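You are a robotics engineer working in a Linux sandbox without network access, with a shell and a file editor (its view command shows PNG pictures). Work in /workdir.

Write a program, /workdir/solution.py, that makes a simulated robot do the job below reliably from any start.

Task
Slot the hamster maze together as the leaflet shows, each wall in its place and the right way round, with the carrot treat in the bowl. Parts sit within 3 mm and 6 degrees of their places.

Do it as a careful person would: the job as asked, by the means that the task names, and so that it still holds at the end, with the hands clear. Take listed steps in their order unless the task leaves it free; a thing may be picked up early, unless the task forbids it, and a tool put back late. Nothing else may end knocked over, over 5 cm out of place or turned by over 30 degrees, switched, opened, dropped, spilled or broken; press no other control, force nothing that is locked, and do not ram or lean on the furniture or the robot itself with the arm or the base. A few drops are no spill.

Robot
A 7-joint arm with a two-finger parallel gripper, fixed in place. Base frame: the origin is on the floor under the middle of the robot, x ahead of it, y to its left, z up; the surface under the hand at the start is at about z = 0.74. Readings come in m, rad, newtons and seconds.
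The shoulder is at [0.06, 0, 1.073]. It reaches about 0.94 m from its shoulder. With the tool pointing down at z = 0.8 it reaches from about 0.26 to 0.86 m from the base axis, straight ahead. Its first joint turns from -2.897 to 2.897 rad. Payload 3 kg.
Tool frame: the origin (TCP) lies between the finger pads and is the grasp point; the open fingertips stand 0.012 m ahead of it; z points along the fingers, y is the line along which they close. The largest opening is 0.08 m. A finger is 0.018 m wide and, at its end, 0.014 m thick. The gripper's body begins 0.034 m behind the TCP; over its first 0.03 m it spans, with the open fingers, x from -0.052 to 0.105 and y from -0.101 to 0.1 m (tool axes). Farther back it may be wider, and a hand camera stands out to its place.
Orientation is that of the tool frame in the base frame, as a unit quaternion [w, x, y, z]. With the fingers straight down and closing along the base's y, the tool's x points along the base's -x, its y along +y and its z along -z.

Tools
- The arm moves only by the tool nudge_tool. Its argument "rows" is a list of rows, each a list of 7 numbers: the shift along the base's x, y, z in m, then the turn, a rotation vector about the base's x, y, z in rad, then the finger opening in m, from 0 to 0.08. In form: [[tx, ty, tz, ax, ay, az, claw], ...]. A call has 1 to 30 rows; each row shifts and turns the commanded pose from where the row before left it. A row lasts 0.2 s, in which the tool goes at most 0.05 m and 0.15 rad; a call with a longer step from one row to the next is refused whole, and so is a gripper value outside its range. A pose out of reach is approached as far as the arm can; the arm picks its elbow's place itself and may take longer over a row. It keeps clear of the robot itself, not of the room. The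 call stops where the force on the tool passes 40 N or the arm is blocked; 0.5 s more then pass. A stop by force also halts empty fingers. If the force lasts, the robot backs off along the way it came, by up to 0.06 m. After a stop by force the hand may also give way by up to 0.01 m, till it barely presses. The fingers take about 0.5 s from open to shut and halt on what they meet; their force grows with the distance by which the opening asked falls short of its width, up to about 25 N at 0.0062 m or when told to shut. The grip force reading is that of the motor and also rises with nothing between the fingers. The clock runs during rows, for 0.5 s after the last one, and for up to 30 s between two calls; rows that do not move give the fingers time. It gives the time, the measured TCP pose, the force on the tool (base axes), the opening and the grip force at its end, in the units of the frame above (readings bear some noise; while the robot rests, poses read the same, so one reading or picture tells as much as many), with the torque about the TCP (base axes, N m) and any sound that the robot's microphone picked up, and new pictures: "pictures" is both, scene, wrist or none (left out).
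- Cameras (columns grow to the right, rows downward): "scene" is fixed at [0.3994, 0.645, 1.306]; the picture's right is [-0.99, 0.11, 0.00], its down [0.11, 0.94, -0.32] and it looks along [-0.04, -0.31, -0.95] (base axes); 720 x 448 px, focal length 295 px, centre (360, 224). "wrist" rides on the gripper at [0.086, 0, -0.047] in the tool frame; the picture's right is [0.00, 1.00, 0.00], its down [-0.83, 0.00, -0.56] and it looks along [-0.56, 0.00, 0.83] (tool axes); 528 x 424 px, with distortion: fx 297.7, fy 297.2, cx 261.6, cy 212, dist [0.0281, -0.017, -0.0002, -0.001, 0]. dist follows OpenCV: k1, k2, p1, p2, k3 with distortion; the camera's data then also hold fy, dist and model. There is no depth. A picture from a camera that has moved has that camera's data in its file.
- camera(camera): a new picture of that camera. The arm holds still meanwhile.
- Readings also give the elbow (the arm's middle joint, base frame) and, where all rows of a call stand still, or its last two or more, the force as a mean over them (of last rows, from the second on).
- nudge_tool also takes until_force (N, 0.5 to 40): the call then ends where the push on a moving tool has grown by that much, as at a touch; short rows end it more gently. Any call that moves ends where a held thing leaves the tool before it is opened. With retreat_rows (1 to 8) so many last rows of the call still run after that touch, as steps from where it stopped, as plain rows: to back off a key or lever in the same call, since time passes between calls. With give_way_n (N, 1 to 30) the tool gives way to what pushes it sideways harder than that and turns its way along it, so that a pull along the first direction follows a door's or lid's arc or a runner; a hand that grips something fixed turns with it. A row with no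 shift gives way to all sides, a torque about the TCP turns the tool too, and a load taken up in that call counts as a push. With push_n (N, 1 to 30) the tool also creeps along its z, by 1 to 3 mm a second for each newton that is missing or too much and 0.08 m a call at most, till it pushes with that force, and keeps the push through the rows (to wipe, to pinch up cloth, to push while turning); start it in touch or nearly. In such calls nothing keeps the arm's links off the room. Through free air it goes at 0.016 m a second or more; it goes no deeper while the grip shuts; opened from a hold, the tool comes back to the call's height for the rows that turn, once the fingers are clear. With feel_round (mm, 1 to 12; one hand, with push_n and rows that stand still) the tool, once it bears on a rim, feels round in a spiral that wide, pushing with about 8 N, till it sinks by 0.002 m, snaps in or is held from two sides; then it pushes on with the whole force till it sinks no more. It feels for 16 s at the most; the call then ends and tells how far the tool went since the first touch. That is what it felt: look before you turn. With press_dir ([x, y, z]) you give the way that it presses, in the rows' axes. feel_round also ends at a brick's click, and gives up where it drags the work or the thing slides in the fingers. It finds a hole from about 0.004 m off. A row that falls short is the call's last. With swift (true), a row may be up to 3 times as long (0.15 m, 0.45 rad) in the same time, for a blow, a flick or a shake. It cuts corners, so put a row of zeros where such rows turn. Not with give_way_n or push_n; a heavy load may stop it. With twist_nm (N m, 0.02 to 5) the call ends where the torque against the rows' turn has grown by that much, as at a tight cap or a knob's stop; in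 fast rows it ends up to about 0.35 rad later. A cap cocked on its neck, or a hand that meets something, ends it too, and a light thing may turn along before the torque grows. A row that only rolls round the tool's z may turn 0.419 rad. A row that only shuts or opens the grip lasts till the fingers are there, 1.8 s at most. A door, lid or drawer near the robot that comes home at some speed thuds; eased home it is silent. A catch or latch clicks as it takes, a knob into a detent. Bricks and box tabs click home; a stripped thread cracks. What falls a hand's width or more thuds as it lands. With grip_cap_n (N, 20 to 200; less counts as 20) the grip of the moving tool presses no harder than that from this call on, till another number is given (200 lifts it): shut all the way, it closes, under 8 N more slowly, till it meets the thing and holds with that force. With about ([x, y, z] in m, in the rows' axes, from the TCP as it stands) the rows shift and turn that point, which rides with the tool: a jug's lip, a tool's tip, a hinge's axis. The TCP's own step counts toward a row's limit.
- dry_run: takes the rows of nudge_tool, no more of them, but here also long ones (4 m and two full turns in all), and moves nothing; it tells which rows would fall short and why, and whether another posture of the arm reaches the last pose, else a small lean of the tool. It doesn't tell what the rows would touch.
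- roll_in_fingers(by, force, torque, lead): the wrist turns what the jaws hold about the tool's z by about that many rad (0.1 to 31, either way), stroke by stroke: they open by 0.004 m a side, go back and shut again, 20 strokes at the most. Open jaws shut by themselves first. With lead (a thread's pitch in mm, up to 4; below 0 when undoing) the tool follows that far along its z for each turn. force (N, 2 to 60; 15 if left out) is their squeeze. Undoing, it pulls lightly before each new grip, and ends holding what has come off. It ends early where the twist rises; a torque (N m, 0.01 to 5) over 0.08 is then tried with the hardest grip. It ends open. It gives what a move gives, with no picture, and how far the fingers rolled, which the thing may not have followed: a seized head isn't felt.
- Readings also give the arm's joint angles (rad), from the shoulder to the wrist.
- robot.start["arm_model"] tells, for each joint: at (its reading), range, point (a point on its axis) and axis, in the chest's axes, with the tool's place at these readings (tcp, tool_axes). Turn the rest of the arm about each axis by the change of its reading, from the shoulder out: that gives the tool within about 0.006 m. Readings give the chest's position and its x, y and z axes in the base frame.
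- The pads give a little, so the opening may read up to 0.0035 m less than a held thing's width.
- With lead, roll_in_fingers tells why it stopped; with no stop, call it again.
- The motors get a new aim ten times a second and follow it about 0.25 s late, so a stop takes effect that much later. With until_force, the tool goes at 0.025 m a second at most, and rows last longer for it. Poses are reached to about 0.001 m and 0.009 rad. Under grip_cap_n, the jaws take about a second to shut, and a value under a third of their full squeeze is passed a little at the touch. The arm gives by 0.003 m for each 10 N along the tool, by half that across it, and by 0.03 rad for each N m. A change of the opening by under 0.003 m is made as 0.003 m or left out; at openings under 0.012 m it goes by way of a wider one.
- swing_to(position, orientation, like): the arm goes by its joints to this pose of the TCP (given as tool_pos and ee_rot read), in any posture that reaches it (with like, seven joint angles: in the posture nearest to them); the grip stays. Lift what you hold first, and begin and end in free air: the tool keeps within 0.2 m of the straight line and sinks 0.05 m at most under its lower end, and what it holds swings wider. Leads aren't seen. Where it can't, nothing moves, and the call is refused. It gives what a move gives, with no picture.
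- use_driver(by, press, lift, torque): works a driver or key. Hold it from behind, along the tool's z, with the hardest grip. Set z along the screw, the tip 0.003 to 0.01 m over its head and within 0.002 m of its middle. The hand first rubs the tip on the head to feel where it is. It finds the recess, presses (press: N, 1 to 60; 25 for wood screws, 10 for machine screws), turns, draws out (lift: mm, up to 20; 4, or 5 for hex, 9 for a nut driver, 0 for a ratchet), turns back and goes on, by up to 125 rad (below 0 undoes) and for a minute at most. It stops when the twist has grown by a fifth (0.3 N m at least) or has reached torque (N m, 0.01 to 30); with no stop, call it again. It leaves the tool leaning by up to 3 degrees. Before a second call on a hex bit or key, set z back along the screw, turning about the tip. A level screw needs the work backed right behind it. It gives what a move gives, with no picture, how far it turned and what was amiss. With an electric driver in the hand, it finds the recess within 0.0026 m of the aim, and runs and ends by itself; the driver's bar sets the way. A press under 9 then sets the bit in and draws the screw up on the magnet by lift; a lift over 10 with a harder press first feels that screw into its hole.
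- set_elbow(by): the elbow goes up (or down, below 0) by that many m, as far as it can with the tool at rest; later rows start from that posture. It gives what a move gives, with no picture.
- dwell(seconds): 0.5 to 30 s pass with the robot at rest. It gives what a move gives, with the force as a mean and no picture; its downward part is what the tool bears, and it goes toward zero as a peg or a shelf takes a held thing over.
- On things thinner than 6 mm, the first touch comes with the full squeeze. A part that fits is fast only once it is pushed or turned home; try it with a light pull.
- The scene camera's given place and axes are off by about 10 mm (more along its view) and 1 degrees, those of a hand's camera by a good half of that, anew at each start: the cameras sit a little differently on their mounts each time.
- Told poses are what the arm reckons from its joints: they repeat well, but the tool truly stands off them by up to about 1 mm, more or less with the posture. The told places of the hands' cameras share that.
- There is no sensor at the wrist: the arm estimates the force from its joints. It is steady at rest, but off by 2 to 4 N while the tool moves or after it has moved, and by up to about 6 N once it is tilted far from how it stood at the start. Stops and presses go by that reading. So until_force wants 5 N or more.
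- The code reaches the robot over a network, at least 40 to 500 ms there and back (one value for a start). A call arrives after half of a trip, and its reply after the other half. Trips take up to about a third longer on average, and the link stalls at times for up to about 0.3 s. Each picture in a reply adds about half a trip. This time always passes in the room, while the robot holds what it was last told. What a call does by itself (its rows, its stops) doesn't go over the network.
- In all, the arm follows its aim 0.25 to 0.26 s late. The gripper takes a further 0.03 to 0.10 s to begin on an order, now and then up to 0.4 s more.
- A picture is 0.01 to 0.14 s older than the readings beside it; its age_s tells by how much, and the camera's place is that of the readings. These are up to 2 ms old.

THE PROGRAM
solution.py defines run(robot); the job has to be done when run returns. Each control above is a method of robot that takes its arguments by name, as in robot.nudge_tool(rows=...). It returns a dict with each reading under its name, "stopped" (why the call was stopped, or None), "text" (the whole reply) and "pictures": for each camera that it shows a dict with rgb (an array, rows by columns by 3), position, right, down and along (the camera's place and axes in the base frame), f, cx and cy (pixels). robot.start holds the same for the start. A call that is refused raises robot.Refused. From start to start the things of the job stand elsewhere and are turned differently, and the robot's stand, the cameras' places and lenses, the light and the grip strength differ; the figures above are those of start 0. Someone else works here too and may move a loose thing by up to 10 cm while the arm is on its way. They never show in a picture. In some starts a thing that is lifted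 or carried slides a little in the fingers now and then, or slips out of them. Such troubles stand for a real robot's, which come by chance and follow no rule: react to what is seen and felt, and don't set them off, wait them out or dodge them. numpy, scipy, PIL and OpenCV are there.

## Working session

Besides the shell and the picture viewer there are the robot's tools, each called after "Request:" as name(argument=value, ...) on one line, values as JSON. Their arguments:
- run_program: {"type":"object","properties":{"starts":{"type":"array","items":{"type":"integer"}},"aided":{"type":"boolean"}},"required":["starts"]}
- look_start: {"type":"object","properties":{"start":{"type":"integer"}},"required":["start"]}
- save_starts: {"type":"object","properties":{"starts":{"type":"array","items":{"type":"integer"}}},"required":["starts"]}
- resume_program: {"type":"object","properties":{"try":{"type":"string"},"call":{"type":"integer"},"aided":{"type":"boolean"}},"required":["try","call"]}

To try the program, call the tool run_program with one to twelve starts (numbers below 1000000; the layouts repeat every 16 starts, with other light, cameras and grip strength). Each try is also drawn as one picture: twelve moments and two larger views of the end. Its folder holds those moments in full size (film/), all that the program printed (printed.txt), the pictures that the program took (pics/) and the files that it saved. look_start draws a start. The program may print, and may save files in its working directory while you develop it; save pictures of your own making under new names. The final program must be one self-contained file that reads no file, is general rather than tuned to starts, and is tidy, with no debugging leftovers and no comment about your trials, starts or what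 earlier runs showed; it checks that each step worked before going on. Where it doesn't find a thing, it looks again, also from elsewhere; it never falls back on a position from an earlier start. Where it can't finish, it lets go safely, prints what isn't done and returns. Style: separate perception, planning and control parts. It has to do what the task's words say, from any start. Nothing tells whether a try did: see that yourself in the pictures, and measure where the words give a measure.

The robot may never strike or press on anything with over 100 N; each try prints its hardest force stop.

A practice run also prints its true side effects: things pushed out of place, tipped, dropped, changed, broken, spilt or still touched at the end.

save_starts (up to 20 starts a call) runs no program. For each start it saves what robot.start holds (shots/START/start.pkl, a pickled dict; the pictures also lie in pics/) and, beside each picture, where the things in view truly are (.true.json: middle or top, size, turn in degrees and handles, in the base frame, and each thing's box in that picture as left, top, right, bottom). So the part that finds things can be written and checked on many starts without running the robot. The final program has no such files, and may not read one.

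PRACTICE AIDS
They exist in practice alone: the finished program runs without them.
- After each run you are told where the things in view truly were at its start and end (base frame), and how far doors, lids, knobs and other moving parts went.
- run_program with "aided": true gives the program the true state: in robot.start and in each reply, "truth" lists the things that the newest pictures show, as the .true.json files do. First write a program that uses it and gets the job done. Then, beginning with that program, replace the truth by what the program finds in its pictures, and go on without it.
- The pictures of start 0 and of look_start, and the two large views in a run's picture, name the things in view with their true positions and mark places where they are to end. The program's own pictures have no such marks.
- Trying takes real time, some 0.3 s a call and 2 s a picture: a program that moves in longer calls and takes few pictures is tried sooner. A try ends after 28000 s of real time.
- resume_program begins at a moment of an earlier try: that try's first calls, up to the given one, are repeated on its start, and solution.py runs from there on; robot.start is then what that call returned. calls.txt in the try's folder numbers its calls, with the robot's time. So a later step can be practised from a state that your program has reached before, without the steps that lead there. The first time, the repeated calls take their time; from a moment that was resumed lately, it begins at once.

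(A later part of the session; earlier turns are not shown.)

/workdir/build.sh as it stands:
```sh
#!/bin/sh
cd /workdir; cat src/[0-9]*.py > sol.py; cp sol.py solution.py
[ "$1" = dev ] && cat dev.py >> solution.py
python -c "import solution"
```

```bash
cd /workdir; cat src/30_see.py
```

```text
# ----------------------------------------------------------------------------------------------
# Perception
# ----------------------------------------------------------------------------------------------

class Picture:
    """A picture with its lens, the told pose of its camera (base frame) and the finger opening at the time."""

    def __init__(self, data, gap):
        self.rgb = np.asarray(data["rgb"], np.float32)
        self.size = np.array(self.rgb.shape[1::-1])
        self.focal = np.array([data["f"], data.get("fy", data["f"])], float)
        self.centre = np.array([data["cx"], data["cy"]], float)
        self.dist = np.array(data.get("dist", np.zeros(5)), float)
        axes = Rotation.from_matrix(np.array([data["right"], data["down"], data["along"]]).T)
        self.told = pose(data["position"], axes.as_rotvec())
        self.gap = gap

    @property
    def pixels(self):
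        return np.stack(np.meshgrid(*map(np.arange, self.size)), axis=-1)

    @property
    def wood(self):
        """The image in which bare wood stands out."""
        return self.rgb[..., :2].mean(axis=2)

    def project(self, eye, points):
        """Pixels of the points, for the camera pose `eye` given in the points' frame."""
        local = apply(inverse(eye), points)
        depth = np.maximum(local[..., 2], 1e-4)
        x, y = local[..., 0] / depth, local[..., 1] / depth
        r2 = np.minimum(x * x + y * y, 2.0)
        k1, k2, p1, p2, k3 = self.dist
        gain = 1 + r2 * (k1 + r2 * (k2 + r2 * k3))
        flat = np.stack([x * gain + 2 * p1 * x * y + p2 * (r2 + 2 * x * x),
                         y * gain + 2 * p2 * x * y + p1 * (r2 + 2 * y * y)], axis=-1)
        return np.where(x[..., None] ** 2 + y[..., None] ** 2 < 9, flat * self.focal + self.centre, -1e4)

    def rays(self, eye, pixels):
        flat = (np.asarray(pixels, float).reshape(-1, 1, 2) - self.centre) / self.focal
        flat = cv2.undistortPoints(flat, np.eye(3), self.dist).reshape(-1, 2)
        return unit(np.c_[flat, np.ones(len(flat))]) @ eye[:3, :3].T

    def on_level(self, eye, pixels, z):
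        rays = self.rays(eye, pixels)
        return eye[:3, 3] + rays * ((z - eye[2, 3]) / np.minimum(rays[:, 2:], -1e-3))

    def contains(self, pixels, border=0):
        return np.all((pixels >= border) & (pixels <= self.size - 1 - border), axis=-1)


def tool_pose(reply):
    w, x, y, z = reply["ee_rot"]
    return pose(reply["tool_pos"], Rotation.from_quat([x, y, z, w]).as_rotvec())


def sample(image, pixels):
    """Interpolated values of an image at a 2-D array of pixels."""
    pixels = pixels.astype(np.float32)
    return cv2.remap(image, pixels[..., 0], pixels[..., 1], cv2.INTER_CUBIC, borderMode=cv2.BORDER_REPLICATE)


def hidden(boxes, eye, points):
    result = np.zeros(np.shape(points)[:-1], bool)
    for box in boxes:
        result |= box.entered(eye[:3, 3], points) < 1
    return result


def distance_from(boxes, points):
    return np.min([box.distance(points) for box in boxes], axis=0)


@dataclass
class Outline:
    """Points on edges, each with the edge's direction and the way toward its stronger side."""
    points: np.ndarray
    along: np.ndarray
    toward: np.ndarray

    @staticmethod
    def line(start, end, toward, count):
        start, end = np.asarray(start, float), np.asarray(end, float)
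        points = start + np.outer((np.arange(count) + 0.5) / count, end - start)
        return Outline(points, np.tile(unit(end - start), (count, 1)), np.tile(toward, (count, 1)))

    @staticmethod
    def circle(centre, radius, count, outward=1):
        radial = compass(count)
        return Outline(np.asarray(centre) + radius * radial, np.cross(EZ, radial), outward * radial)

    @staticmethod
    def join(parts):
        return Outline(*(np.vstack([getattr(p, name) for p in parts]) for name in ("points", "along", "toward")))

    def only(self, keep):
        return Outline(self.points[keep], self.along[keep], self.toward[keep])

    def moved(self, frame):
        return Outline(apply(frame, self.points), self.along @ frame[:3, :3].T, self.toward @ frame[:3, :3].T)

    def normals(self, picture, eye):
        """The directions across the edges in a picture, toward their stronger side."""
        pixels = picture.project(eye, self.points)
        along, toward = (picture.project(eye, self.points + 1e-4 * way) - pixels for way in (self.along, self.toward))
        normals = unit(along)[:, ::-1] * (1, -1)
        return normals * np.where(np.sum(normals * toward, axis=1) < 0, -1, 1)[:, None]


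class Edges:
    """Where the edges of an outline are found in a picture, within `reach` pixels of where they are expected."""

    STEP = 0.5

    def __init__(self, picture, image, eye, outline, reach, contrast):
        outline = outline.only(picture.contains(picture.project(eye, outline.points), 4))
        self.picture, self.sought = picture, len(outline.points)
        self.points, self.pixels, self.normals = np.zeros((0, 3)), np.zeros((0, 2)), np.zeros((0, 2))
        if not self.sought:
            return
        pixels, normals = picture.project(eye, outline.points), outline.normals(picture, eye)
        along = normals[:, ::-1] * (1, -1)
        offsets = np.arange(-reach - 2, reach + 2.01, self.STEP)
        line = pixels[:, None] + offsets[:, None] * normals[:, None]
        profile = np.mean([sample(image, line + k * along[:, None]) for k in (-1, 0, 1)], axis=0)
        slope = ndimage.gaussian_filter1d(profile, 1.2, axis=1, order=1, mode="nearest") / self.STEP
        if slope.ndim == 3:
            slope = np.linalg.norm(slope, axis=2)
        peak = 3 + np.argmax((slope * np.exp(-0.35 * (offsets / reach) ** 2))[:, 3:-3], axis=1)
        before, top, after = (slope[np.arange(len(peak)), peak + k] for k in (-1, 0, 1))
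        found = (top > contrast) & (top >= before) & (top >= after)
        offset = offsets[peak] + self.STEP * 0.5 * (after - before) / np.maximum(2 * top - before - after, 1e-9)
        self.points, self.normals = outline.points[found], normals[found]
        self.pixels = (pixels + offset[:, None] * normals)[found]

    def misses(self, eye):
        """How many pixels the outline lies off the found edges, for a camera pose in the outline's frame."""
        return np.sum((self.picture.project(eye, self.points) - self.pixels) * self.normals, axis=1)

    def share(self, eye, within=1.0):
        return np.sum(np.abs(self.misses(eye)) < within) / max(self.sought, 1)


def robust_fit(misses, start, spread, scale):
    """The parameters that fit the misses (pixels) best, against outliers; each is expected within `spread` of 0."""
    spread = np.asarray(spread, float)

    def residuals(scaled):
        miss = misses(scaled * spread)
        return np.r_[np.sign(miss) * np.sqrt(np.log1p((miss / scale) ** 2)), scaled]

    return least_squares(residuals, np.asarray(start) / spread, method="lm", max_nfev=25 * len(spread)).x * spread


def floor_outline(eye):
    """The edges of the maze floor that stand out against something darker from this camera pose."""
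    parts = []
    (hx, hy), (gx, gy) = FLOOR_HALF, GROOVE_HALF
    for side in (-1, 1):
        if side * eye[0, 3] < hx:
            parts.append(Outline.line((side * hx, -hy, 0), (side * hx, hy, 0), -side * EX, 40))
        if side * eye[1, 3] < hy:
            parts.append(Outline.line((-hx, side * hy, 0), (hx, side * hy, 0), -side * EY, 30))
        for y in GROOVE_Y:
            parts.append(Outline.line((-gx, y + side * gy, 0), (gx, y + side * gy, 0), side * EY, 24))
            parts.append(Outline.line((side * gx, y - gy / 4, 0), (side * gx, y + gy / 4, 0), side * EX, 2))
    parts += [Outline.circle((*hole, 0), POST_HOLE_RADIUS, 10) for hole in POST_HOLES.values()]
    parts.append(Outline.circle((*BOWL_SEAT, 0), BOWL_SEAT_RADIUS, 24))
    return Outline.join(parts)


def rail_outline():
    """The edges of the rails' top faces."""
    parts = []
    for shape, frames in RACKS.items():
        for frame in frames:
            half, z, (along, across) = shape.rail_half, RAIL_Z - BOARD_Z, frame[:3, :2].T
            for side in (-1, 1):
                for y, inward in zip(side * np.array(RAIL_SIDES), (side, -side)):
                    parts.append(Outline.line(*apply(frame, [(-half, y, z), (half, y, z)]), inward * across, 8))
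                for end in (-1, 1):
                    corners = apply(frame, [(end * half, side * y, z) for y in RAIL_SIDES])
                    parts.append(Outline.line(*corners, -end * along, 1))
    return Outline.join(parts)


def board_outline(eye):
    """The rails, and the edges of the board that stand out against the table from this camera pose."""
    (left, near), (right, far) = BOARD_LOW, BOARD_HIGH
    corners = np.array([(left, near), (right, near), (right, far), (left, far)])
    corners, parts = np.c_[corners, np.full(4, BOARD_Z)], [rail_outline()]
    for start, end in zip(corners, np.roll(corners, -1, axis=0)):
        outward = np.cross(unit(end - start), EZ)
        if (start - eye[:3, 3]) @ outward > 0:
            parts.append(Outline.line(start, end, outward, 60))
    return Outline.join(parts)


def pad_outline(gap):
    """The dark finger pads as the wrist camera sees them: where each joins its finger, and where it ends."""
    lines = []
    for side in (-1, 1):
        back, (inner, outer) = side * (gap / 2 + PAD_THICKNESS), side * (gap / 2 + np.array([0.001, 0.008]))
        lines += [Outline.line((FINGER_HALF, back, -0.006), (FINGER_HALF, back, 0.006), side * EY, 16),
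                  Outline.line((FINGER_HALF, inner, PAD_END), (FINGER_HALF, outer, PAD_END), EZ, 8)]
    return Outline.join(lines)


def wood_edges(picture, eye, outline, blockers, reach):
    outline = outline.only(~hidden(blockers, eye, outline.points))
    return Edges(picture, picture.wood, eye, outline, reach, 5.0)


def find_board(pictures, tool):
    """A rough pose of the board in the base frame, from its pattern of bare wood and grey-green mat."""
    cell, half = 0.006, 85
    xs, ys = np.arange(-0.8, 1.5, cell), np.arange(-1.4, 1.4, cell)
    ground = np.stack([*np.meshgrid(xs, ys), np.full((len(ys), len(xs)), TABLE_HEIGHT + 0.014)], axis=-1)
    seen = np.zeros(ground.shape[:2], np.float32)
    for picture in pictures:
        red, _, blue = cv2.split(cv2.GaussianBlur(picture.rgb, (0, 0), 1.0))
        pixels = picture.project(picture.told, ground)
        valid = picture.contains(pixels)
        valid[valid] = ~hidden(finger_boxes(tool, picture.gap, 0.006), picture.told, ground[valid])
        valid = valid.astype(np.float32)
        wood = sample((red - blue) / (red + blue + 60) + 0.15 * np.log(red + 20), pixels) * valid
        around = cv2.GaussianBlur(wood, (0, 0), 8) / (cv2.GaussianBlur(valid, (0, 0), 8) + 1e-3)
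        seen += np.clip((wood - around) / 0.08, -1, 1) * valid

    def within(points, low, high, margin=0.0):
        return np.all((points[..., :2] > np.subtract(low, margin)) & (points[..., :2] < np.add(high, margin)), axis=-1)

    steps = np.arange(-half, half + 1) * cell
    patch = np.stack([*np.meshgrid(steps, steps), np.zeros((len(steps),) * 2)], axis=-1)
    middles = ground[half:-half, half:-half, :2]
    best_score, best = -np.inf, None
    for yaw in np.arange(0, 360, 3) * DEG:
        local = apply(pose(rotvec=-yaw * EZ), patch)
        pattern = within(local, BOARD_LOW, BOARD_HIGH, 0.035) - 2.0 * within(local, BOARD_LOW, BOARD_HIGH)
        pattern[(np.abs(local[..., 0]) > 0.17) & (local[..., 1] > -0.08)] = 0
        pattern[within(local, np.negative(FLOOR_HALF), FLOOR_HALF)] = 1
        score = cv2.matchTemplate(seen, pattern.astype(np.float32), cv2.TM_CCORR)
        row, column = np.unravel_index(np.argmax(score), score.shape)
        if score[row, column] > best_score:
            best_score, best = score[row, column], pose((*middles[row, column], TABLE_HEIGHT - TABLE_Z), yaw * EZ)
    return best


def match_floor(picture, board):
    """Sharpens a rough board pose by the floor's grooves and holes."""
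    cell = 0.0015
    xs, ys = np.arange(-104, 105) * cell, np.arange(-92, 93) * cell
    x, y = np.meshgrid(xs, ys)
    pattern = (np.abs(x) < FLOOR_HALF[0]) & (np.abs(y) < FLOOR_HALF[1])
    for groove in GROOVE_Y:
        pattern &= (np.abs(y - groove) > GROOVE_HALF[1]) | (np.abs(x) > GROOVE_HALF[0])
    for hole in POST_HOLES.values():
        pattern &= np.hypot(x - hole[0], y - hole[1]) > POST_HOLE_RADIUS
    pattern = pattern - 0.5 * (np.hypot(x - BOWL_SEAT[0], y - BOWL_SEAT[1]) < BOWL_SEAT_RADIUS)

    def detail(image):
        return cv2.GaussianBlur(image, (0, 0), 1.2) - cv2.GaussianBlur(image, (0, 0), 8)

    pattern, play = detail(pattern.astype(np.float32)), 50
    wide = np.meshgrid(np.arange(-104 - play, 105 + play) * cell, np.arange(-92 - play, 93 + play) * cell)
    ground = np.stack([*wide, np.zeros_like(wide[0])], axis=-1)
    best_score, best = -np.inf, board
    for yaw, camera_error in product(np.arange(-10, 10.1, 1.0) * DEG, np.arange(-15, 16, 5) * MM):
        frame = board @ pose(rotvec=yaw * EZ)
        eye = inverse(frame) @ picture.told @ pose(camera_error * EZ)
        flat = sample(picture.rgb[..., 0].copy(), picture.project(eye, ground))
        _, score, _, (column, row) = cv2.minMaxLoc(cv2.matchTemplate(detail(flat), pattern, cv2.TM_CCOEFF_NORMED))
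        if score > best_score:
            best_score, best = score, frame @ pose(((column - play) * cell, (row - play) * cell, 0))
    return best


# How far poses may be off: m along x, y, z and rad about them.
BOARD_ERROR, MOUNT_ERROR = [0.02, 0.02, 0.002, 0.001, 0.001, 0.05], [0.004] * 3 + [0.012] * 3
SKEW_ERROR, ARM_ERROR = [0.003, 0.003, 0.005], [0.0005] * 3 + [0.001] * 3


class Survey:
    """Where the loose board lies, where the loose floor lies on it, and how the hand and its camera truly stand.

    `skew` is the turn (base axes) by which the tool stands off its told poses, `mount` the camera's pose on the tool.
    """

    def __init__(self, pictures, board, blockers):
        """Fits the floor's edges and the finger pads in all pictures, allowing for the arm's own error in each."""
        def eyes(p):
            board_error, mount_error, *errors = (pose(q[:3], q[3:]) for q in p[4:].reshape(-1, 6))
            self.edge_bias, self.skew, self.board, self.mount = p[0], p[1:4], board @ board_error, MOUNT @ mount_error
            return [self.tool(picture) @ error @ self.mount for picture, error in zip(pictures, errors)]

        def misses(p):
            floor = [e.misses(eye) - self.edge_bias for e, eye in zip(edges, eyes(p))]
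            return np.concatenate(floor + [pads.misses(self.mount) * (reach < 8)])

        spread = [0.3] + SKEW_ERROR + BOARD_ERROR + MOUNT_ERROR + ARM_ERROR * len(pictures)
        fit, blend = np.zeros(len(spread)), np.mean([picture.wood for picture in pictures], axis=0)
        for reach, scale in ((16, 4.0), (8, 2.0), (3, 0.7), (2, 0.5)):
            edges = [wood_edges(picture, eye, floor_outline(eye),
                                blockers + finger_boxes(self.tool(picture), picture.gap, 0.004), reach)
                     for picture, eye in zip(pictures, eyes(fit))]
            pads = Edges(pictures[0], blend, self.mount, pad_outline(pictures[0].gap), 3 * reach, 3.0)
            fit = robust_fit(misses, fit, spread, scale)
        self.quality = min(e.share(eye, 1.5) for e, eye in zip(edges, eyes(fit)))
        self.floor = np.eye(4)

    def tool(self, picture):
        """The tool's pose in the board frame when a wrist picture was taken, going by the arm's joints."""
        return inverse(self.board) @ turned(picture.told @ inverse(MOUNT), self.skew)

    def view(self, picture, blockers):
        tool = self.tool(picture)
        return View(picture, tool, tool @ self.mount, blockers + finger_boxes(tool, picture.gap, 0.001))

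    def sighted(self, view, floor=True, rails=True):
        """The view with the arm's own error taken out, as far as the floor or the rails show in the picture."""
        def corrected(p):
            return shifted(turned(view.tool, p[3:6]), p[:3])

        fit = np.zeros(7)
        blockers = [Box(box.frame, box.half + 0.002) for box in view.blockers]
        outline = Outline.join([floor_outline(view.eye).moved(self.floor)] * floor + [rail_outline()] * rails)
        for reach in (4, 2):
            edges = wood_edges(view.picture, corrected(fit) @ self.mount, outline, blockers, reach)
            fit = robust_fit(lambda p: edges.misses(corrected(p) @ self.mount) - self.edge_bias - p[6],
                             fit, ARM_ERROR + [0.2], 0.5)
        return View(view.picture, corrected(fit), corrected(fit) @ self.mount, view.blockers)

    def slid_to(self, views, last, outline_for):
        """Where the board or the floor lies now. Tiny moves are put down to the arm's own error."""
        def frame_of(p):
            return last @ pose((p[0], p[1], 0), p[2] * EZ)

        def misses(p):
            back = inverse(frame_of(p))
            return np.concatenate([e.misses(back @ view.eye) - self.edge_bias for e, view in zip(edges, views)])

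        results = []
        for reaches in ((2,), (5, 2), (14, 6, 2)):
            fit = np.zeros(3)
            for reach in reaches:
                edges = [view.edges(view.picture.wood, frame_of(fit), outline_for(view.eye), reach, 5.0)
                         for view in views]
                fit = robust_fit(misses, fit, (0.01, 0.01, 0.03), max(0.25 * reach, 0.5))
            results.append((np.sum(np.abs(misses(fit)) < 0.7) * (1.1 if len(reaches) == 1 else 1), fit))
        fit = max(results, key=lambda result: result[0])[1]
        return frame_of(fit) if np.abs(fit * (1, 1, FLOOR_HALF[0])).max() > 0.0016 else last

    def follow(self, pictures, blockers):
        """Notes where the board lies now, and the floor on it. Returns the floor's move on the board."""
        before = self.floor
        views = [self.view(picture, blockers) for picture in pictures]
        self.board = self.board @ self.slid_to(views, np.eye(4), board_outline)
        self.floor = self.slid_to([self.view(picture, blockers) for picture in pictures], before, floor_outline)
        return self.floor @ inverse(before)


@dataclass
class View:
    """A wrist picture with the poses of tool and camera in the board frame, and what may block the sight."""
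    picture: Picture
    tool: np.ndarray
    eye: np.ndarray
    blockers: list

    def shows(self, points):
        return (self.picture.contains(self.picture.project(self.eye, points), 2)
                & ~hidden(self.blockers, self.eye, points))

    def depths(self):
        """For each pixel, how far off the nearest known thing is."""
        here = self.eye[:3, 3]
        ahead = here + self.picture.rays(self.eye, self.picture.pixels)
        depths = np.min([box.entered(here, ahead) for box in self.blockers + fixed_boxes()], axis=0)
        return depths.reshape(self.picture.size[::-1])

    def colours(self, points):
        return sample(self.picture.rgb, self.picture.project(self.eye, points).reshape(1, -1, 2))[0]

    def edges(self, image, frame, outline, reach, contrast):
        """Finds the visible edges of an outline that is given in `frame`."""
        outline = outline.only(~hidden(self.blockers, self.eye, apply(frame, outline.points)))
        return Edges(self.picture, image, inverse(frame) @ self.eye, outline, reach, contrast)
```

```bash
cd /workdir; python lint.py 120; ./build.sh dev; wc -l solution.py; cat src/70_job.py
```

```text
unused run
local likeliest {'row'}
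local measure {'view'}
long []
2620 solution.py
# ----------------------------------------------------------------------------------------------
# The job
# ----------------------------------------------------------------------------------------------

FLOOR_VIEWS = [viewpoint((0, -0.02, 0), 0.30, 0, -10 * DEG), viewpoint((0.11, -0.04, 0), 0.27, 0, -25 * DEG),
               viewpoint((-0.11, -0.04, 0), 0.27, 0, -25 * DEG), viewpoint((0, -0.02, 0), 0.22, 90 * DEG),
               viewpoint((0, -0.02, 0), 0.22, -45 * DEG)]
RACK_VIEWS = {LONG: camera_at((-0.303, -0.09, 0.235)), CROSS: camera_at((0.14, 0.0, 0.195), -90 * DEG)}
OVERVIEWS = {shape: [viewpoint((x, 0.01, 0), 0.40, 0, lean * DEG, swing * DEG)
                     for lean, swing in ((-3, 16), (-22, -16))]
             for shape, x in ((LONG, -0.15), (CROSS, 0.13))}
SEARCH_PLACES = np.array([(x, y, BOARD_Z) for y in (-0.15, 0.05) for x in (-0.22, 0.17, 0.0, -0.42, 0.38)])
ATTEMPTS = 12
SEATED, SWING_HEIGHT = 0.0025, 0.35


class Job:
    """Builds the maze. It keeps track of where each part is, and has perception, planning and the arm work together.

    `latest` holds the overviews that are still up to date, and `before` those from before a wall was moved.
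    """

    def __init__(self, robot):
        self.start = robot.start
        self.arm, self.reach = Arm(robot), Reach(robot.start)
        self.parts, self.done = leaflet_parts(), []
        self.survey = self.held = None
        self.latest, self.before = {}, {}
        kinds = (self.walls(LONG), RACKS[LONG]), (self.walls(CROSS), RACKS[CROSS]), (self.posts(), POST_STANDS)
        for kind, frames in kinds:
            for part, frame in zip(kind, frames):
                part.frame = frame

    def walls(self, shape):
        return [part for part in self.parts if isinstance(part, Wall) and part.shape is shape]

    def posts(self):
        return [part for part in self.parts if isinstance(part, Post)]

    def others(self, *parts):
        return [box for other in self.parts if other not in parts and other.frame is not None
                for box in other.boxes(other.frame)]

    def alike(self, post):
        return [wall_box(wall.shape, wall.frame, 0.002) for wall in self.walls(LONG) + self.walls(CROSS)
                if wall.colour == post.colour]

    def obstacles(self, part=None):
        return fixed_boxes() + self.others(part)

    # Getting about

    def way_to(self, goal):
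        """The way up, across and down to a pose, over everything on the board.

        Small parts would roll off the table if they fell far or near its edge. So the bowl and the carrot are
        carried low, and a post over the middle of the board.
        """
        arm, part = self.arm, self.held and self.held.part
        corners = [arm.aim, goal]
        if isinstance(part, Post) and abs(goal[0, 3] - arm.aim[0, 3]) > 0.05:
            inner = [shifted(tool, max(-0.01 - tool[1, 3], 0) * EY) for tool in corners]
            corners[1:1] = [tool for tool in inner if self.reach.joints(at_height(tool, 0.22)) is not None]
        way = [arm.aim] + [tool for leg in pairwise(corners) for tool in self.reach.route(*leg, 0.015)]
        sags = (0, self.held.sag) if part else ()
        load = [box for sag in sags for box in part.boxes(shifted(self.held.in_hand, sag * EZ))]
        heights = travel_heights(way, arm.opening, load, self.obstacles(part))
        if isinstance(part, (Bowl, Carrot)):
            return [at_height(tool, z) for tool, z in zip(way, ndimage.maximum_filter1d(heights, 5))] + [goal]
        corners = [at_height(tool, max(heights.max(), tool[2, 3])) for tool in corners]
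        return [corners[0]] + [tool for leg in pairwise(corners) for tool in self.reach.route(*leg)] + [goal]

    def travel(self, goal):
        """Goes to a pose. If a joint comes to its end on the way, the arm is lifted and swung into a better posture."""
        arm = self.arm
        stopped = arm.move(*self.way_to(goal), rest=2)
        if stopped == arm.OUT_OF_REACH and (above := self.reach.easy(at_height(goal, SWING_HEIGHT))) is not None:
            arm.move(*self.reach.lifted(arm.joints, SWING_HEIGHT))
            if arm.tool[2, 3] > SWING_HEIGHT - 0.08:
                arm.swing(above, self.reach.joints(above))
                stopped = arm.move(*self.way_to(goal), rest=2)
        if stopped:
            raise Trouble(f"the arm was stopped on its way ({stopped})")
        arm.settle()

    def go_to_look(self, tools):
        """Goes to the first of these poses that can be reached, or near it."""
        for tool in tools:
            tool = self.reach.easy(tool)
            if tool is not None:
                least, = travel_heights([tool], self.arm.opening, [], self.obstacles())
                return self.travel(at_height(tool, max(tool[2, 3], least)))
        raise Trouble("a place to look from is out of reach")

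    def look(self, part=None):
        return self.survey.sighted(self.survey.view(self.arm.look(), self.others(part)))

    def look_at(self, point, distance, yaw, part=None, swing=0.0):
        """A view of a point, with the wrist near a given yaw, from where nothing known is in the way if that can be."""
        tools = [viewpoint(point, distance, yaw + turn * DEG, lean * DEG, swing)
                 for lean in (0, -24) for turn in (0, 30, -30, 60, -60, 90, -90)]
        around = point + 0.01 * np.array([EX, -EX, EY, -EY])
        self.go_to_look(sorted(tools, key=lambda tool: hidden(self.others(part), tool @ MOUNT, around).sum()))
        return self.look(part)

    def look_twice(self, part, distance):
        point, yaw = apply(part.frame, part.middle), yaw_of(self.arm.aim)
        return [self.look_at(point, distance, yaw, part, swing * DEG) for swing in (-20, 20)]

    def overview(self, rack, part=None):
        """Two views of the maze and a rack, always from the same places. They also show whether anything has slid."""
        pictures = []
        for tool in OVERVIEWS[rack]:
            self.go_to_look([tool])
            pictures.append(self.arm.look())
        move = self.survey.follow(pictures, self.others(part))
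        self.set_board(self.survey.board)
        for placed in self.done:
            placed.frame = move @ placed.frame
        self.latest = {rack: [self.survey.view(picture, self.others(part)) for picture in pictures]}
        return [self.survey.sighted(view) for view in self.latest[rack]]

    # Finding things

    def set_board(self, board):
        self.arm.frame = self.reach.board = board

    def find_maze_floor(self):
        """Finds the board roughly in the first pictures, and then exactly from several places over the maze floor."""
        arm = self.arm
        pictures = [Picture(self.start["pictures"][name], arm.gap) for name in ("scene", "wrist")]
        self.set_board(find_board(pictures, arm.tool))
        for _ in range(3):
            pictures = []
            for tool in FLOOR_VIEWS:
                self.go_to_look([tool, FLOOR_VIEWS[0]])
                pictures.append(arm.look())
                if len(pictures) == 1:
                    self.set_board(match_floor(pictures[0], arm.frame))
            boards = [arm.frame @ pose(grooves * (GROOVE_Y[1] - GROOVE_Y[0]) * EY) for grooves in (0, -1, 1)]
            surveys = [Survey(pictures, board, self.others()) for board in boards]
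            self.survey = max(surveys, key=lambda survey: survey.quality)
            self.set_board(self.survey.board)
            if self.survey.quality > 0.65:
                arm.skew = self.survey.skew
                return
        raise Trouble("The maze floor was not found.")

    def read_rack(self, shape):
        """Tells which wall stands where in a rack, and which way round."""
        views = self.overview(shape)
        self.go_to_look([RACK_VIEWS[shape]])
        close = self.look()
        walls, slots = self.walls(shape), RACKS[shape]
        colours = np.array([wall_colour(close, shape, slot) for slot in slots])
        misfit = np.linalg.norm(np.array([PAINTS[wall.colour] for wall in walls])[:, None] - colours, axis=2)
        for wall, k in zip(walls, linear_sum_assignment(misfit)[1]):
            wall.frame = slots[k]
        for wall in walls:
            for view in views + [close]:
                view.blockers = self.others(wall) + finger_boxes(view.tool, view.picture.gap, 0.001)
            wall.frame = wall.rest = right_way_round(wall, close, place_in_slot(views + [close], shape, wall.frame))

    def read_stands(self):
        """Tells which post is in which stand."""
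        self.go_to_look([viewpoint(np.mean([stand[:3, 3] for stand in POST_STANDS], axis=0) + 0.066 * EZ, 0.22)])
        view = self.look()
        redness = [hues(view.colours(apply(stand, POST_HEAD_Z * EZ))[0])[0] for stand in POST_STANDS]
        for post in self.posts():
            post.frame = POST_STANDS[(np.argmax if post.colour == "red" else np.argmin)(redness)]

    def find_small(self, part, near):
        """Looks for the bowl, the carrot or a post, first near a point and then all over the board."""
        locate = {Bowl: locate_bowl, Carrot: locate_carrot, Post: locate_post}[type(part)]
        for place in sorted(SEARCH_PLACES, key=lambda place: np.linalg.norm(place - near)):
            views = []
            for swing in (-12, 12) if isinstance(part, Post) else (0,):
                self.go_to_look([viewpoint(place, 0.3 + 0.04 * isinstance(part, Post), swing=swing * DEG)])
                views.append(self.look(part))
            spots = head_spots(part, self.alike(part), *views) if isinstance(part, Post) else ground_spots(part, *views)
            for spot in spots[:3]:
                close = [self.look_at(spot, 0.18, 30 * DEG, part, swing * DEG) for swing in (-15, 15)]
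                frame, share = locate(part, views + close, spot)
                if share > 0.4:
                    return frame
        return None

    def read_slot(self, wall, slot):
        """The pose of a wall that stands in a rack slot."""
        views = self.overview(wall.shape, wall)
        self.go_to_look([RACK_VIEWS[wall.shape]])
        return place_in_slot(views + [self.look(wall)], wall.shape, slot)

    def find_wall(self, wall):
        """Looks for a wall where it came from, and then wherever its paint newly shows."""
        for rack, before in self.before.items():
            views = self.overview(rack, wall)
            if rack is wall.shape and still_there(wall, views, before):
                return self.read_slot(wall, slot_at(wall.rest))
            rough = search_wall(wall, views, before)
            frame = self.look_over(wall, views, rough) if on_table(rough[:3, 3]) else None
            if frame is not None:
                return frame
        return None

    def look_over(self, wall, views, rough):
        """The pose of a wall that is near a rough pose, from these views and closer ones, or None."""
        for yaw, enough in ((30, 0.65), (-60, 0.45)):
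            middle = apply(rough, wall.middle)
            views += [self.look_at(middle, 0.27, yaw * DEG, wall, swing * DEG) for swing in (-22, 22)]
            frame, share = locate_wall(wall, views, rough)
            if share > enough:
                return frame
        return None

    def find(self, part):
        """Finds a part again, beginning where it was last seen."""
        last, part.frame = part.frame, None
        if last is not None and not isinstance(part, Wall):
            self.overview(LONG)
        near = SEARCH_PLACES[int(isinstance(part, Carrot))] if last is None else apply(last, part.middle)
        part.frame = self.find_wall(part) if isinstance(part, Wall) else self.find_small(part, near)
        if part.frame is None:
            raise Trouble(f"the {part.name} was not found")

    def check(self, part):
        """Looks whether a part is where it was left, and notes its pose. Returns whether it is."""
        if isinstance(part, Carrot):
            bowl = self.parts[0]
            return carrot_in_bowl(part, self.look_at(part.frame[:3, 3], 0.16, yaw_of(self.arm.aim), part), bowl.frame)
        views = self.overview(part.shape, part) if isinstance(part, Wall) else self.look_twice(part, 0.17)
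        frame, share = confirm(part, views, part.frame)
        if share > 0.3:
            part.frame = frame
        return share > 0.3

    # Moving a part

    def clasp(self, part):
        if self.arm.grip(0.0):
            raise Trouble(f"the {part.name} stood in the way of a finger")
        if not part.least_gap < self.arm.gap < 1.5 * part.width:
            raise Trouble(f"the {part.name} is not in the fingers")

    def take(self, part, hold):
        """Grips a part and lifts it a little. A part that is not held in a rack is first checked to be still there."""
        arm, self.latest = self.arm, {}
        arm.opening = open_width(part)
        self.travel(shifted(part.frame @ hold, 0.042 * (part.frame[:3, 2] if isinstance(part, Wall) else EZ)))
        if not isinstance(part, Wall):
            view = self.survey.view(arm.look(), self.others(part))
            if view.shows(box_points(part.boxes(part.frame)[-1], 0.005)).mean() > 0.8:
                spread = (0.001, 0.001, 0.0003, 0, 0, 0)
                frame, share = fit_pose(cues_of(part, [view]), [part.frame], spread, part.middle)
                if share < 0.3:
                    raise Trouble(f"the {part.name} is no longer where it was")
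                part.frame = frame
                arm.move(shifted(frame @ hold, 0.030 * EZ), rest=0)
        if arm.move(part.frame @ hold, pace=0.01, until_force=6):
            raise Trouble(f"the fingers met something at the {part.name}")
        self.clasp(part)
        if not isinstance(part, Wall):
            part.rest = as_held(part, part.frame, hold)
        self.held = follow(part, self.survey.view(arm.look(), []))
        arm.move(shifted(arm.aim, way_out(part)), pace=0.008, rest=0)

    def carry_over(self, goal, height):
        self.travel(shifted(goal, (height + self.held.sag + 0.01) * EZ) @ inverse(self.held.in_hand))

    def release(self, frame):
        arm, part, self.held = self.arm, self.held.part, None
        part.frame = frame
        arm.grip(max(arm.gap, part.width) + LOOSE)
        arm.move(shifted(arm.aim, 0.04 * EZ), pace=0.01, rest=0)

    def sight_load(self):
        """Where the held part is now."""
        part = self.held.part
        if self.arm.gap < part.least_gap:
            raise Trouble("it slipped out of the fingers")
        view = self.survey.view(self.arm.look(), self.others(part))
        if not self.held.measure(view):
            raise Trouble("it slid in the fingers")
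        frame = view.tool @ self.held.in_hand
        view.blockers += part.boxes(frame)
        over_floor = ground_level(frame[:3, 3]) == 0
        part.frame = self.survey.sighted(view, floor=over_floor, rails=not over_floor).tool @ self.held.in_hand
< truncated lines 293-367 >
...high in its place, its higher end first, and feels how high it is then."""
        arm, home, rises = self.arm, nearest_home(wall, self.survey.floor), []
        arm.opening = 0.0
        spots = [(wall.shape.bays[k], 0, wall.shape.height + FINGERTIP) for k in (0, -1)]
        for spot in sorted(spots, key=lambda spot: -apply(wall.frame, spot)[2]):
            top = apply(home, spot)
            tool = min((tool_down(top, yaw * DEG) for yaw in range(-135, 180, 45)),
                       key=lambda tool: strain(shifted(tool, 0.004 * EZ), [0.0], self.obstacles(wall), self.reach)
                       + awkward(tool, self.reach))
            self.travel(at_height(tool, apply(wall.frame, spot)[2] + 0.02))
            arm.lower(top[2] - 0.004, 12.0)
            arm.press(15.0)
            rises.append(arm.tool[2, 3] - top[2])
            arm.move(shifted(arm.aim, 0.02 * EZ), rest=0)
        wall.frame = shifted(home, max(*rises, 0.0) * EZ)

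    def straighten(self, post):
        """Sets a post that leans in its hole upright, by shutting the fingers on its head."""
        arm, home = self.arm, nearest_home(post, self.survey.floor)
        yaw = np.arctan2(post.frame[1, 2], post.frame[0, 2])
        tool = min((tool_down(apply(home, POST_HEAD_Z * EZ), yaw + turn) for turn in (0, np.pi)),
                   key=lambda tool: awkward(tool, self.reach))
        arm.opening = post.width + 0.024
        self.travel(shifted(tool, 0.04 * EZ))
        miss = difference(arm.aim, self.look().tool)[0]
        arm.move(shifted(tool, miss), pace=0.01, until_force=6)
        arm.grip(0.0)
        arm.grip(post.width + LOOSE)
        arm.move(shifted(arm.aim, 0.04 * EZ), pace=0.01, rest=0)
        post.frame = home

    def plan_home(self, part):
        candidates = [(cost, hold) for cost, hold in holds(part) if in_sight(part, hold)]
        return plan_carry(part, candidates, homes(part, self.survey.floor), self.obstacles(part), self.reach)

    def carry_home(self, part, hold, goal):
        self.take(part, hold)
        self.carry_over(goal, part.entry)
        self.release(self.seat(goal, part.entry))

    # After a mishap

    def handy_slots(self, wall):
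        """The free rack slots, first those from which a wall can be carried home."""
        def rank(slot):
            return self.planned_at(wall, slot, self.plan_home) is None, np.linalg.norm(slot[:2, 3])

        return sorted(free_slots(wall, self.others(wall)), key=rank)

    def rack(self):
        """Stands the held wall in the rack. It is first pressed on a rail, which sets it level in the fingers."""
        arm, wall, depth = self.arm, self.held.part, RAIL_Z - BOARD_Z
        in_hands = self.held.in_hand, self.held.gripped
        for along, in_hand, slot in product((0, 0.02, -0.02), in_hands, self.handy_slots(wall)):
            self.held.in_hand, hold, slot = in_hand, inverse(in_hand), slot @ pose(along * EX)
            if feasible(slot @ hold, [wall.width + LOOSE], self.obstacles(wall), self.reach):
                break
        else:
            raise Trouble(f"no slot can be reached with the {wall.name}")
        on_rail = slot @ pose((0, np.mean(RAIL_SIDES), depth))
        self.carry_over(on_rail, 0.0)
        arm.lower((on_rail @ hold)[2, 3] - 0.012, 6.0)
        arm.press(10.0)
        view = self.survey.view(arm.look(), [])
        wall.frame = on_rail
        self.held = follow(wall, view)
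        arm.move(shifted(arm.aim, 0.008 * EZ), pace=0.008, rest=2)
        self.seat(slot, depth)
        self.release(slot)
        wall.frame = self.read_slot(wall, slot)

    def set_down(self):
        """Lowers the held part where it is until it rests on something, and lets go."""
        arm = self.arm
        arm.lower((at_height(self.held.part.home, TABLE_Z) @ inverse(self.held.in_hand))[2, 3], 5.0)
        self.release(arm.tool @ self.held.in_hand)

    def put_back(self):
        """Puts a small part back where it was taken from."""
        part = self.held.part
        self.carry_over(part.rest, part.entry)
        if isinstance(part, Post) and tilt(part.rest) < 10 * DEG:
            self.release(self.seat(part.rest, part.entry + 0.002))
        else:
            self.set_down()

    def let_go(self):
        """Frees the hand after a mishap. Returns whether the part's place is known afterwards."""
        arm, part = self.arm, self.held and self.held.part
        try:
            if isinstance(part, Wall) and part.least_gap < arm.gap < 1.5 * part.width:
                self.rack()
                return True
            if part and arm.gap > part.least_gap:
                (self.set_down if isinstance(part, Wall) else self.put_back)()
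        except Trouble as trouble:
            print(f"{part.name}: {trouble}")
            if self.held and arm.gap > part.least_gap:
                self.set_down()
        if self.held:
            part.frame, self.held = arm.tool @ self.held.in_hand, None
        arm.grip(min(arm.gap + 0.02, WIDE_OPEN))
        arm.move(at_height(arm.aim, max(arm.aim[2, 3], 0.16)))
        return False

    # Small parts that can't be taken where they are

    def planned_at(self, part, frame, plan):
        """The plan that there would be for a part if it were at another pose."""
        frame, part.frame = part.frame, frame
        result = plan(part)
        part.frame = frame
        return result

    def rake(self, part, plan):
        """Slides a small part to a place for which there is a plan, with a post that then goes back where it was."""
        arm = self.arm
        post = min((post for post in self.posts() if post is not part),
                   key=lambda post: np.linalg.norm(post.frame[:3, 3] - part.frame[:3, 3]))
        obstacles = fixed_boxes() + self.others(part, post)
        rakes = list(islice(plan_rakes(part, post, obstacles, self.reach), 12))
        if not rakes:
            raise Trouble(f"the {part.name} can't be reached")
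        hold, way, end = next((rake for rake in rakes if self.planned_at(part, rake[2], plan)), rakes[0])
        self.take(post, hold)
        self.carry_over(way[0], BOWL_HEIGHT)
        self.bring(shifted(way[0], (BOWL_HEIGHT + 0.01) * EZ), 2)
        if not arm.lower((way[0] @ inverse(self.held.in_hand))[2, 3]):
            arm.move(*(shifted(arm.aim, frame[:3, 3] - way[0][:3, 3]) for frame in way[1:]), pace=0.03, until_force=7)
            part.frame = end
        self.put_back()

    def rearrange(self, part, plan):
        """Puts a part down anew as planned, or first slides it to where that can be done."""
        planned = plan(part)
        if planned:
            hold, goal = planned
            self.take(part, hold)
            self.travel(shifted(goal @ inverse(self.held.in_hand), 0.015 * EZ))
            self.set_down()
        else:
            self.rake(part, plan)
        return False

    # Fallen walls

    def plan_pinch(self, wall):
        return plan_pinch(wall, free_slots(wall, self.others(wall)), self.obstacles(wall), self.reach)

    def plan_lifting(self, wall, holds_of):
        @cache
        def places():
            return [place for place in trestle_places(wall, self.survey.floor)
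                    if self.planned_at(wall, place, self.plan_pinch)]

        obstacles = self.obstacles(wall)
        return plan_lifting(holds_of(wall, obstacles), places, obstacles, self.reach) if lying(wall.frame) else None

    def lift_clear(self):
        """Raises the held wall a little, and aside if it would catch on something on its way up."""
        arm, wall = self.arm, self.held.part
        raised = shifted(arm.aim, 0.015 * EZ)
        aside = way_up(raised, arm.gap, wall_box(wall.shape, self.held.in_hand), self.obstacles(wall))
        if arm.move(raised, shifted(raised, aside + 0.005 * EZ), pace=0.008, until_force=6):
            raise Trouble(f"the {wall.name} is caught on something")

    def pinch(self, wall, tool, opening, hold):
        """Takes a fallen wall by its faces and stands it in the rack. It lines up with the fingers as they rise."""
        arm = self.arm
        arm.opening = opening
        self.travel(shifted(tool, 0.04 * wall.frame[:3, 2]))
        if arm.move(tool, pace=0.01, until_force=6):
            raise Trouble(f"the fingers met something at the {wall.name}")
        arm.grip(0.0)
        arm.move(shifted(tool, 0.015 * EZ), pace=0.008)
        if arm.move(shifted(arm.aim, -wall.shape.height * tool[2, 2] * EZ), pace=0.01, until_force=6):
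            raise Trouble(f"the {wall.name} is caught on something")
        self.clasp(wall)
        self.held = Held(wall, inverse(hold))
        self.lift_clear()
        self.rack()

    def lay_on_trestle(self, wall, tool, hold, width, place):
        """Lifts a lying wall by its edges onto the standing walls, where it can be taken by its faces."""
        arm = self.arm
        arm.opening = edge_opening(width)
        self.travel(shifted(tool, 0.04 * EZ))
        tool = shifted(tool, difference(arm.aim, self.look(wall).tool)[0])
        if arm.move(shifted(tool, 0.008 * EZ), pace=0.01, until_force=6):
            raise Trouble(f"the fingers met something at the {wall.name}")
        arm.lower(tool[2, 3] - 0.006, 5.0, pace=0.001)
        arm.grip(0.0)
        if abs(arm.gap - width) > 0.005:
            raise Trouble(f"the {wall.name} is not in the fingers")
        self.held = Held(wall, inverse(hold))
        arm.move(shifted(arm.aim, 0.008 * EZ), pace=0.008)
        self.lift_clear()
        self.carry_over(place, 0.0)
        self.set_down()
        self.follow_up(wall)

    def shove(self, wall, first, last, end):
        """Pushes a fallen wall along with the shut fingers."""
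        arm = self.arm
        arm.opening = 0.0
        self.travel(shifted(first, 0.04 * EZ))
        arm.move(first, last, pace=0.008, until_force=5)
        wall.frame = shifted(end, difference(arm.aim, last)[0] * (1, 1, 0))
        back_off = 0.003 * unit(first[:3, 3] - last[:3, 3])
        arm.move(shifted(arm.aim, back_off), shifted(arm.aim, 0.04 * EZ), pace=0.01, rest=0)
        self.follow_up(wall)

    def follow_up(self, wall):
        """Looks where a fallen wall has got to after it was moved."""
        frame = self.look_over(wall, self.overview(wall.shape, wall), wall.frame)
        if frame is None:
            raise Trouble(f"the {wall.name} is not where it was put")
        wall.frame = frame

    def rescue(self, wall):
        """One step toward standing a fallen wall in its rack again: by the surest means, or a shove that allows it."""
        if CROSS not in self.before:
            self.before[CROSS] = self.overview(CROSS, wall)
        self.latest, shoves = {}, plan_shoves(wall, self.obstacles(wall), self.reach)
        for plan, act in ((self.plan_pinch, self.pinch),
                          (partial(self.plan_lifting, holds_of=edge_holds), self.lay_on_trestle),
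                          (partial(self.plan_lifting, holds_of=slit_holds), self.lay_on_trestle)):
            if planned := plan(wall):
                return act(wall, *planned)
            for shove in shoves:
                if self.planned_at(wall, shove[2], plan):
                    return self.shove(wall, *shove)
        others = self.others(wall)
        at_present = openness(wall, wall.frame, others)
        shoves = [shove for shove in shoves if openness(wall, shove[2], others) > at_present + 0.005]
        if not shoves:
            raise Trouble(f"the {wall.name} can't be reached")
        self.shove(wall, *max(shoves, key=lambda shove: openness(wall, shove[2], others)))

    # The order of work

    def advance(self, part):
        """Takes one step toward bringing a part home. Returns whether its place is known afterwards."""
        obstacles = self.obstacles(part)
        if isinstance(part, (Wall, Post)) and above_home(part, self.survey.floor):
            (self.press_home if isinstance(part, Wall) else self.straighten)(part)
            return self.check(part)
        if isinstance(part, Wall):
            if slot_at(part.frame) is None:
                self.rescue(part)
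                return True
            self.before, part.rest = {part.shape: self.latest.get(part.shape) or self.overview(part.shape)}, part.frame
        if isinstance(part, Bowl) and tilt(part.frame) > 50 * DEG:
            return self.rearrange(part, lambda bowl: plan_tipping(bowl, obstacles, self.reach))
        if plan := self.plan_home(part):
            self.carry_home(part, *plan)
            return self.check(part)
        if isinstance(part, Post):
            places = [place for place in resting_places(part, obstacles)
                      if self.planned_at(part, place, self.plan_home)]
            return self.rearrange(part, lambda post: plan_carry(post, holds(post), places, obstacles, self.reach))
        if not isinstance(part, Wall):
            self.rake(part, self.plan_home)
            return False
        plan = plan_carry(part, holds(part), self.handy_slots(part)[:1], obstacles, self.reach)
        if not plan:
            raise Trouble(f"the {part.name} can't be reached")
        self.take(part, plan[0])
        self.rack()
        return True

    def fit(self, part, known=True):
        """Brings a part home, whatever happens to it on the way. Returns whether it is there."""
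        known = known and part.frame is not None
        for _ in range(ATTEMPTS):
            try:
                if not known:
                    self.find(part)
                if at_home(part, self.survey.floor):
                    return True
                known = self.advance(part)
            except Trouble as trouble:
                print(f"{part.name}: {trouble}")
                known = self.let_go()
                if part.frame is None:
                    break
        return False

    def recheck_posts(self):
        """Work on one post can tip the other in its hole, so each is looked at again after the other was touched."""
        for post in self.posts() * 3:
            seen = self.check(post)
            if seen and at_home(post, self.survey.floor):
                return
            self.done.remove(post)
            if not self.fit(post, seen):
                return
            self.done.append(post)

    def prepare(self):
        self.find_maze_floor()
        for shape in (CROSS, LONG):
            self.read_rack(shape)
        self.read_stands()

    def build(self):
        self.prepare()
        for part in self.parts:
            if part not in self.done:
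                if not self.fit(part):
                    break
                self.done.append(part)
        else:
            self.recheck_posts()
        self.go_to_look(FLOOR_VIEWS)


def run(robot):
    job = Job(robot)
    try:
        job.build()
    except Trouble as trouble:
        print(trouble)
    left = [part.name for part in job.parts if part not in job.done]
    print(f"Not in place: {', '.join(left)}." if left else "The maze is complete.")
```

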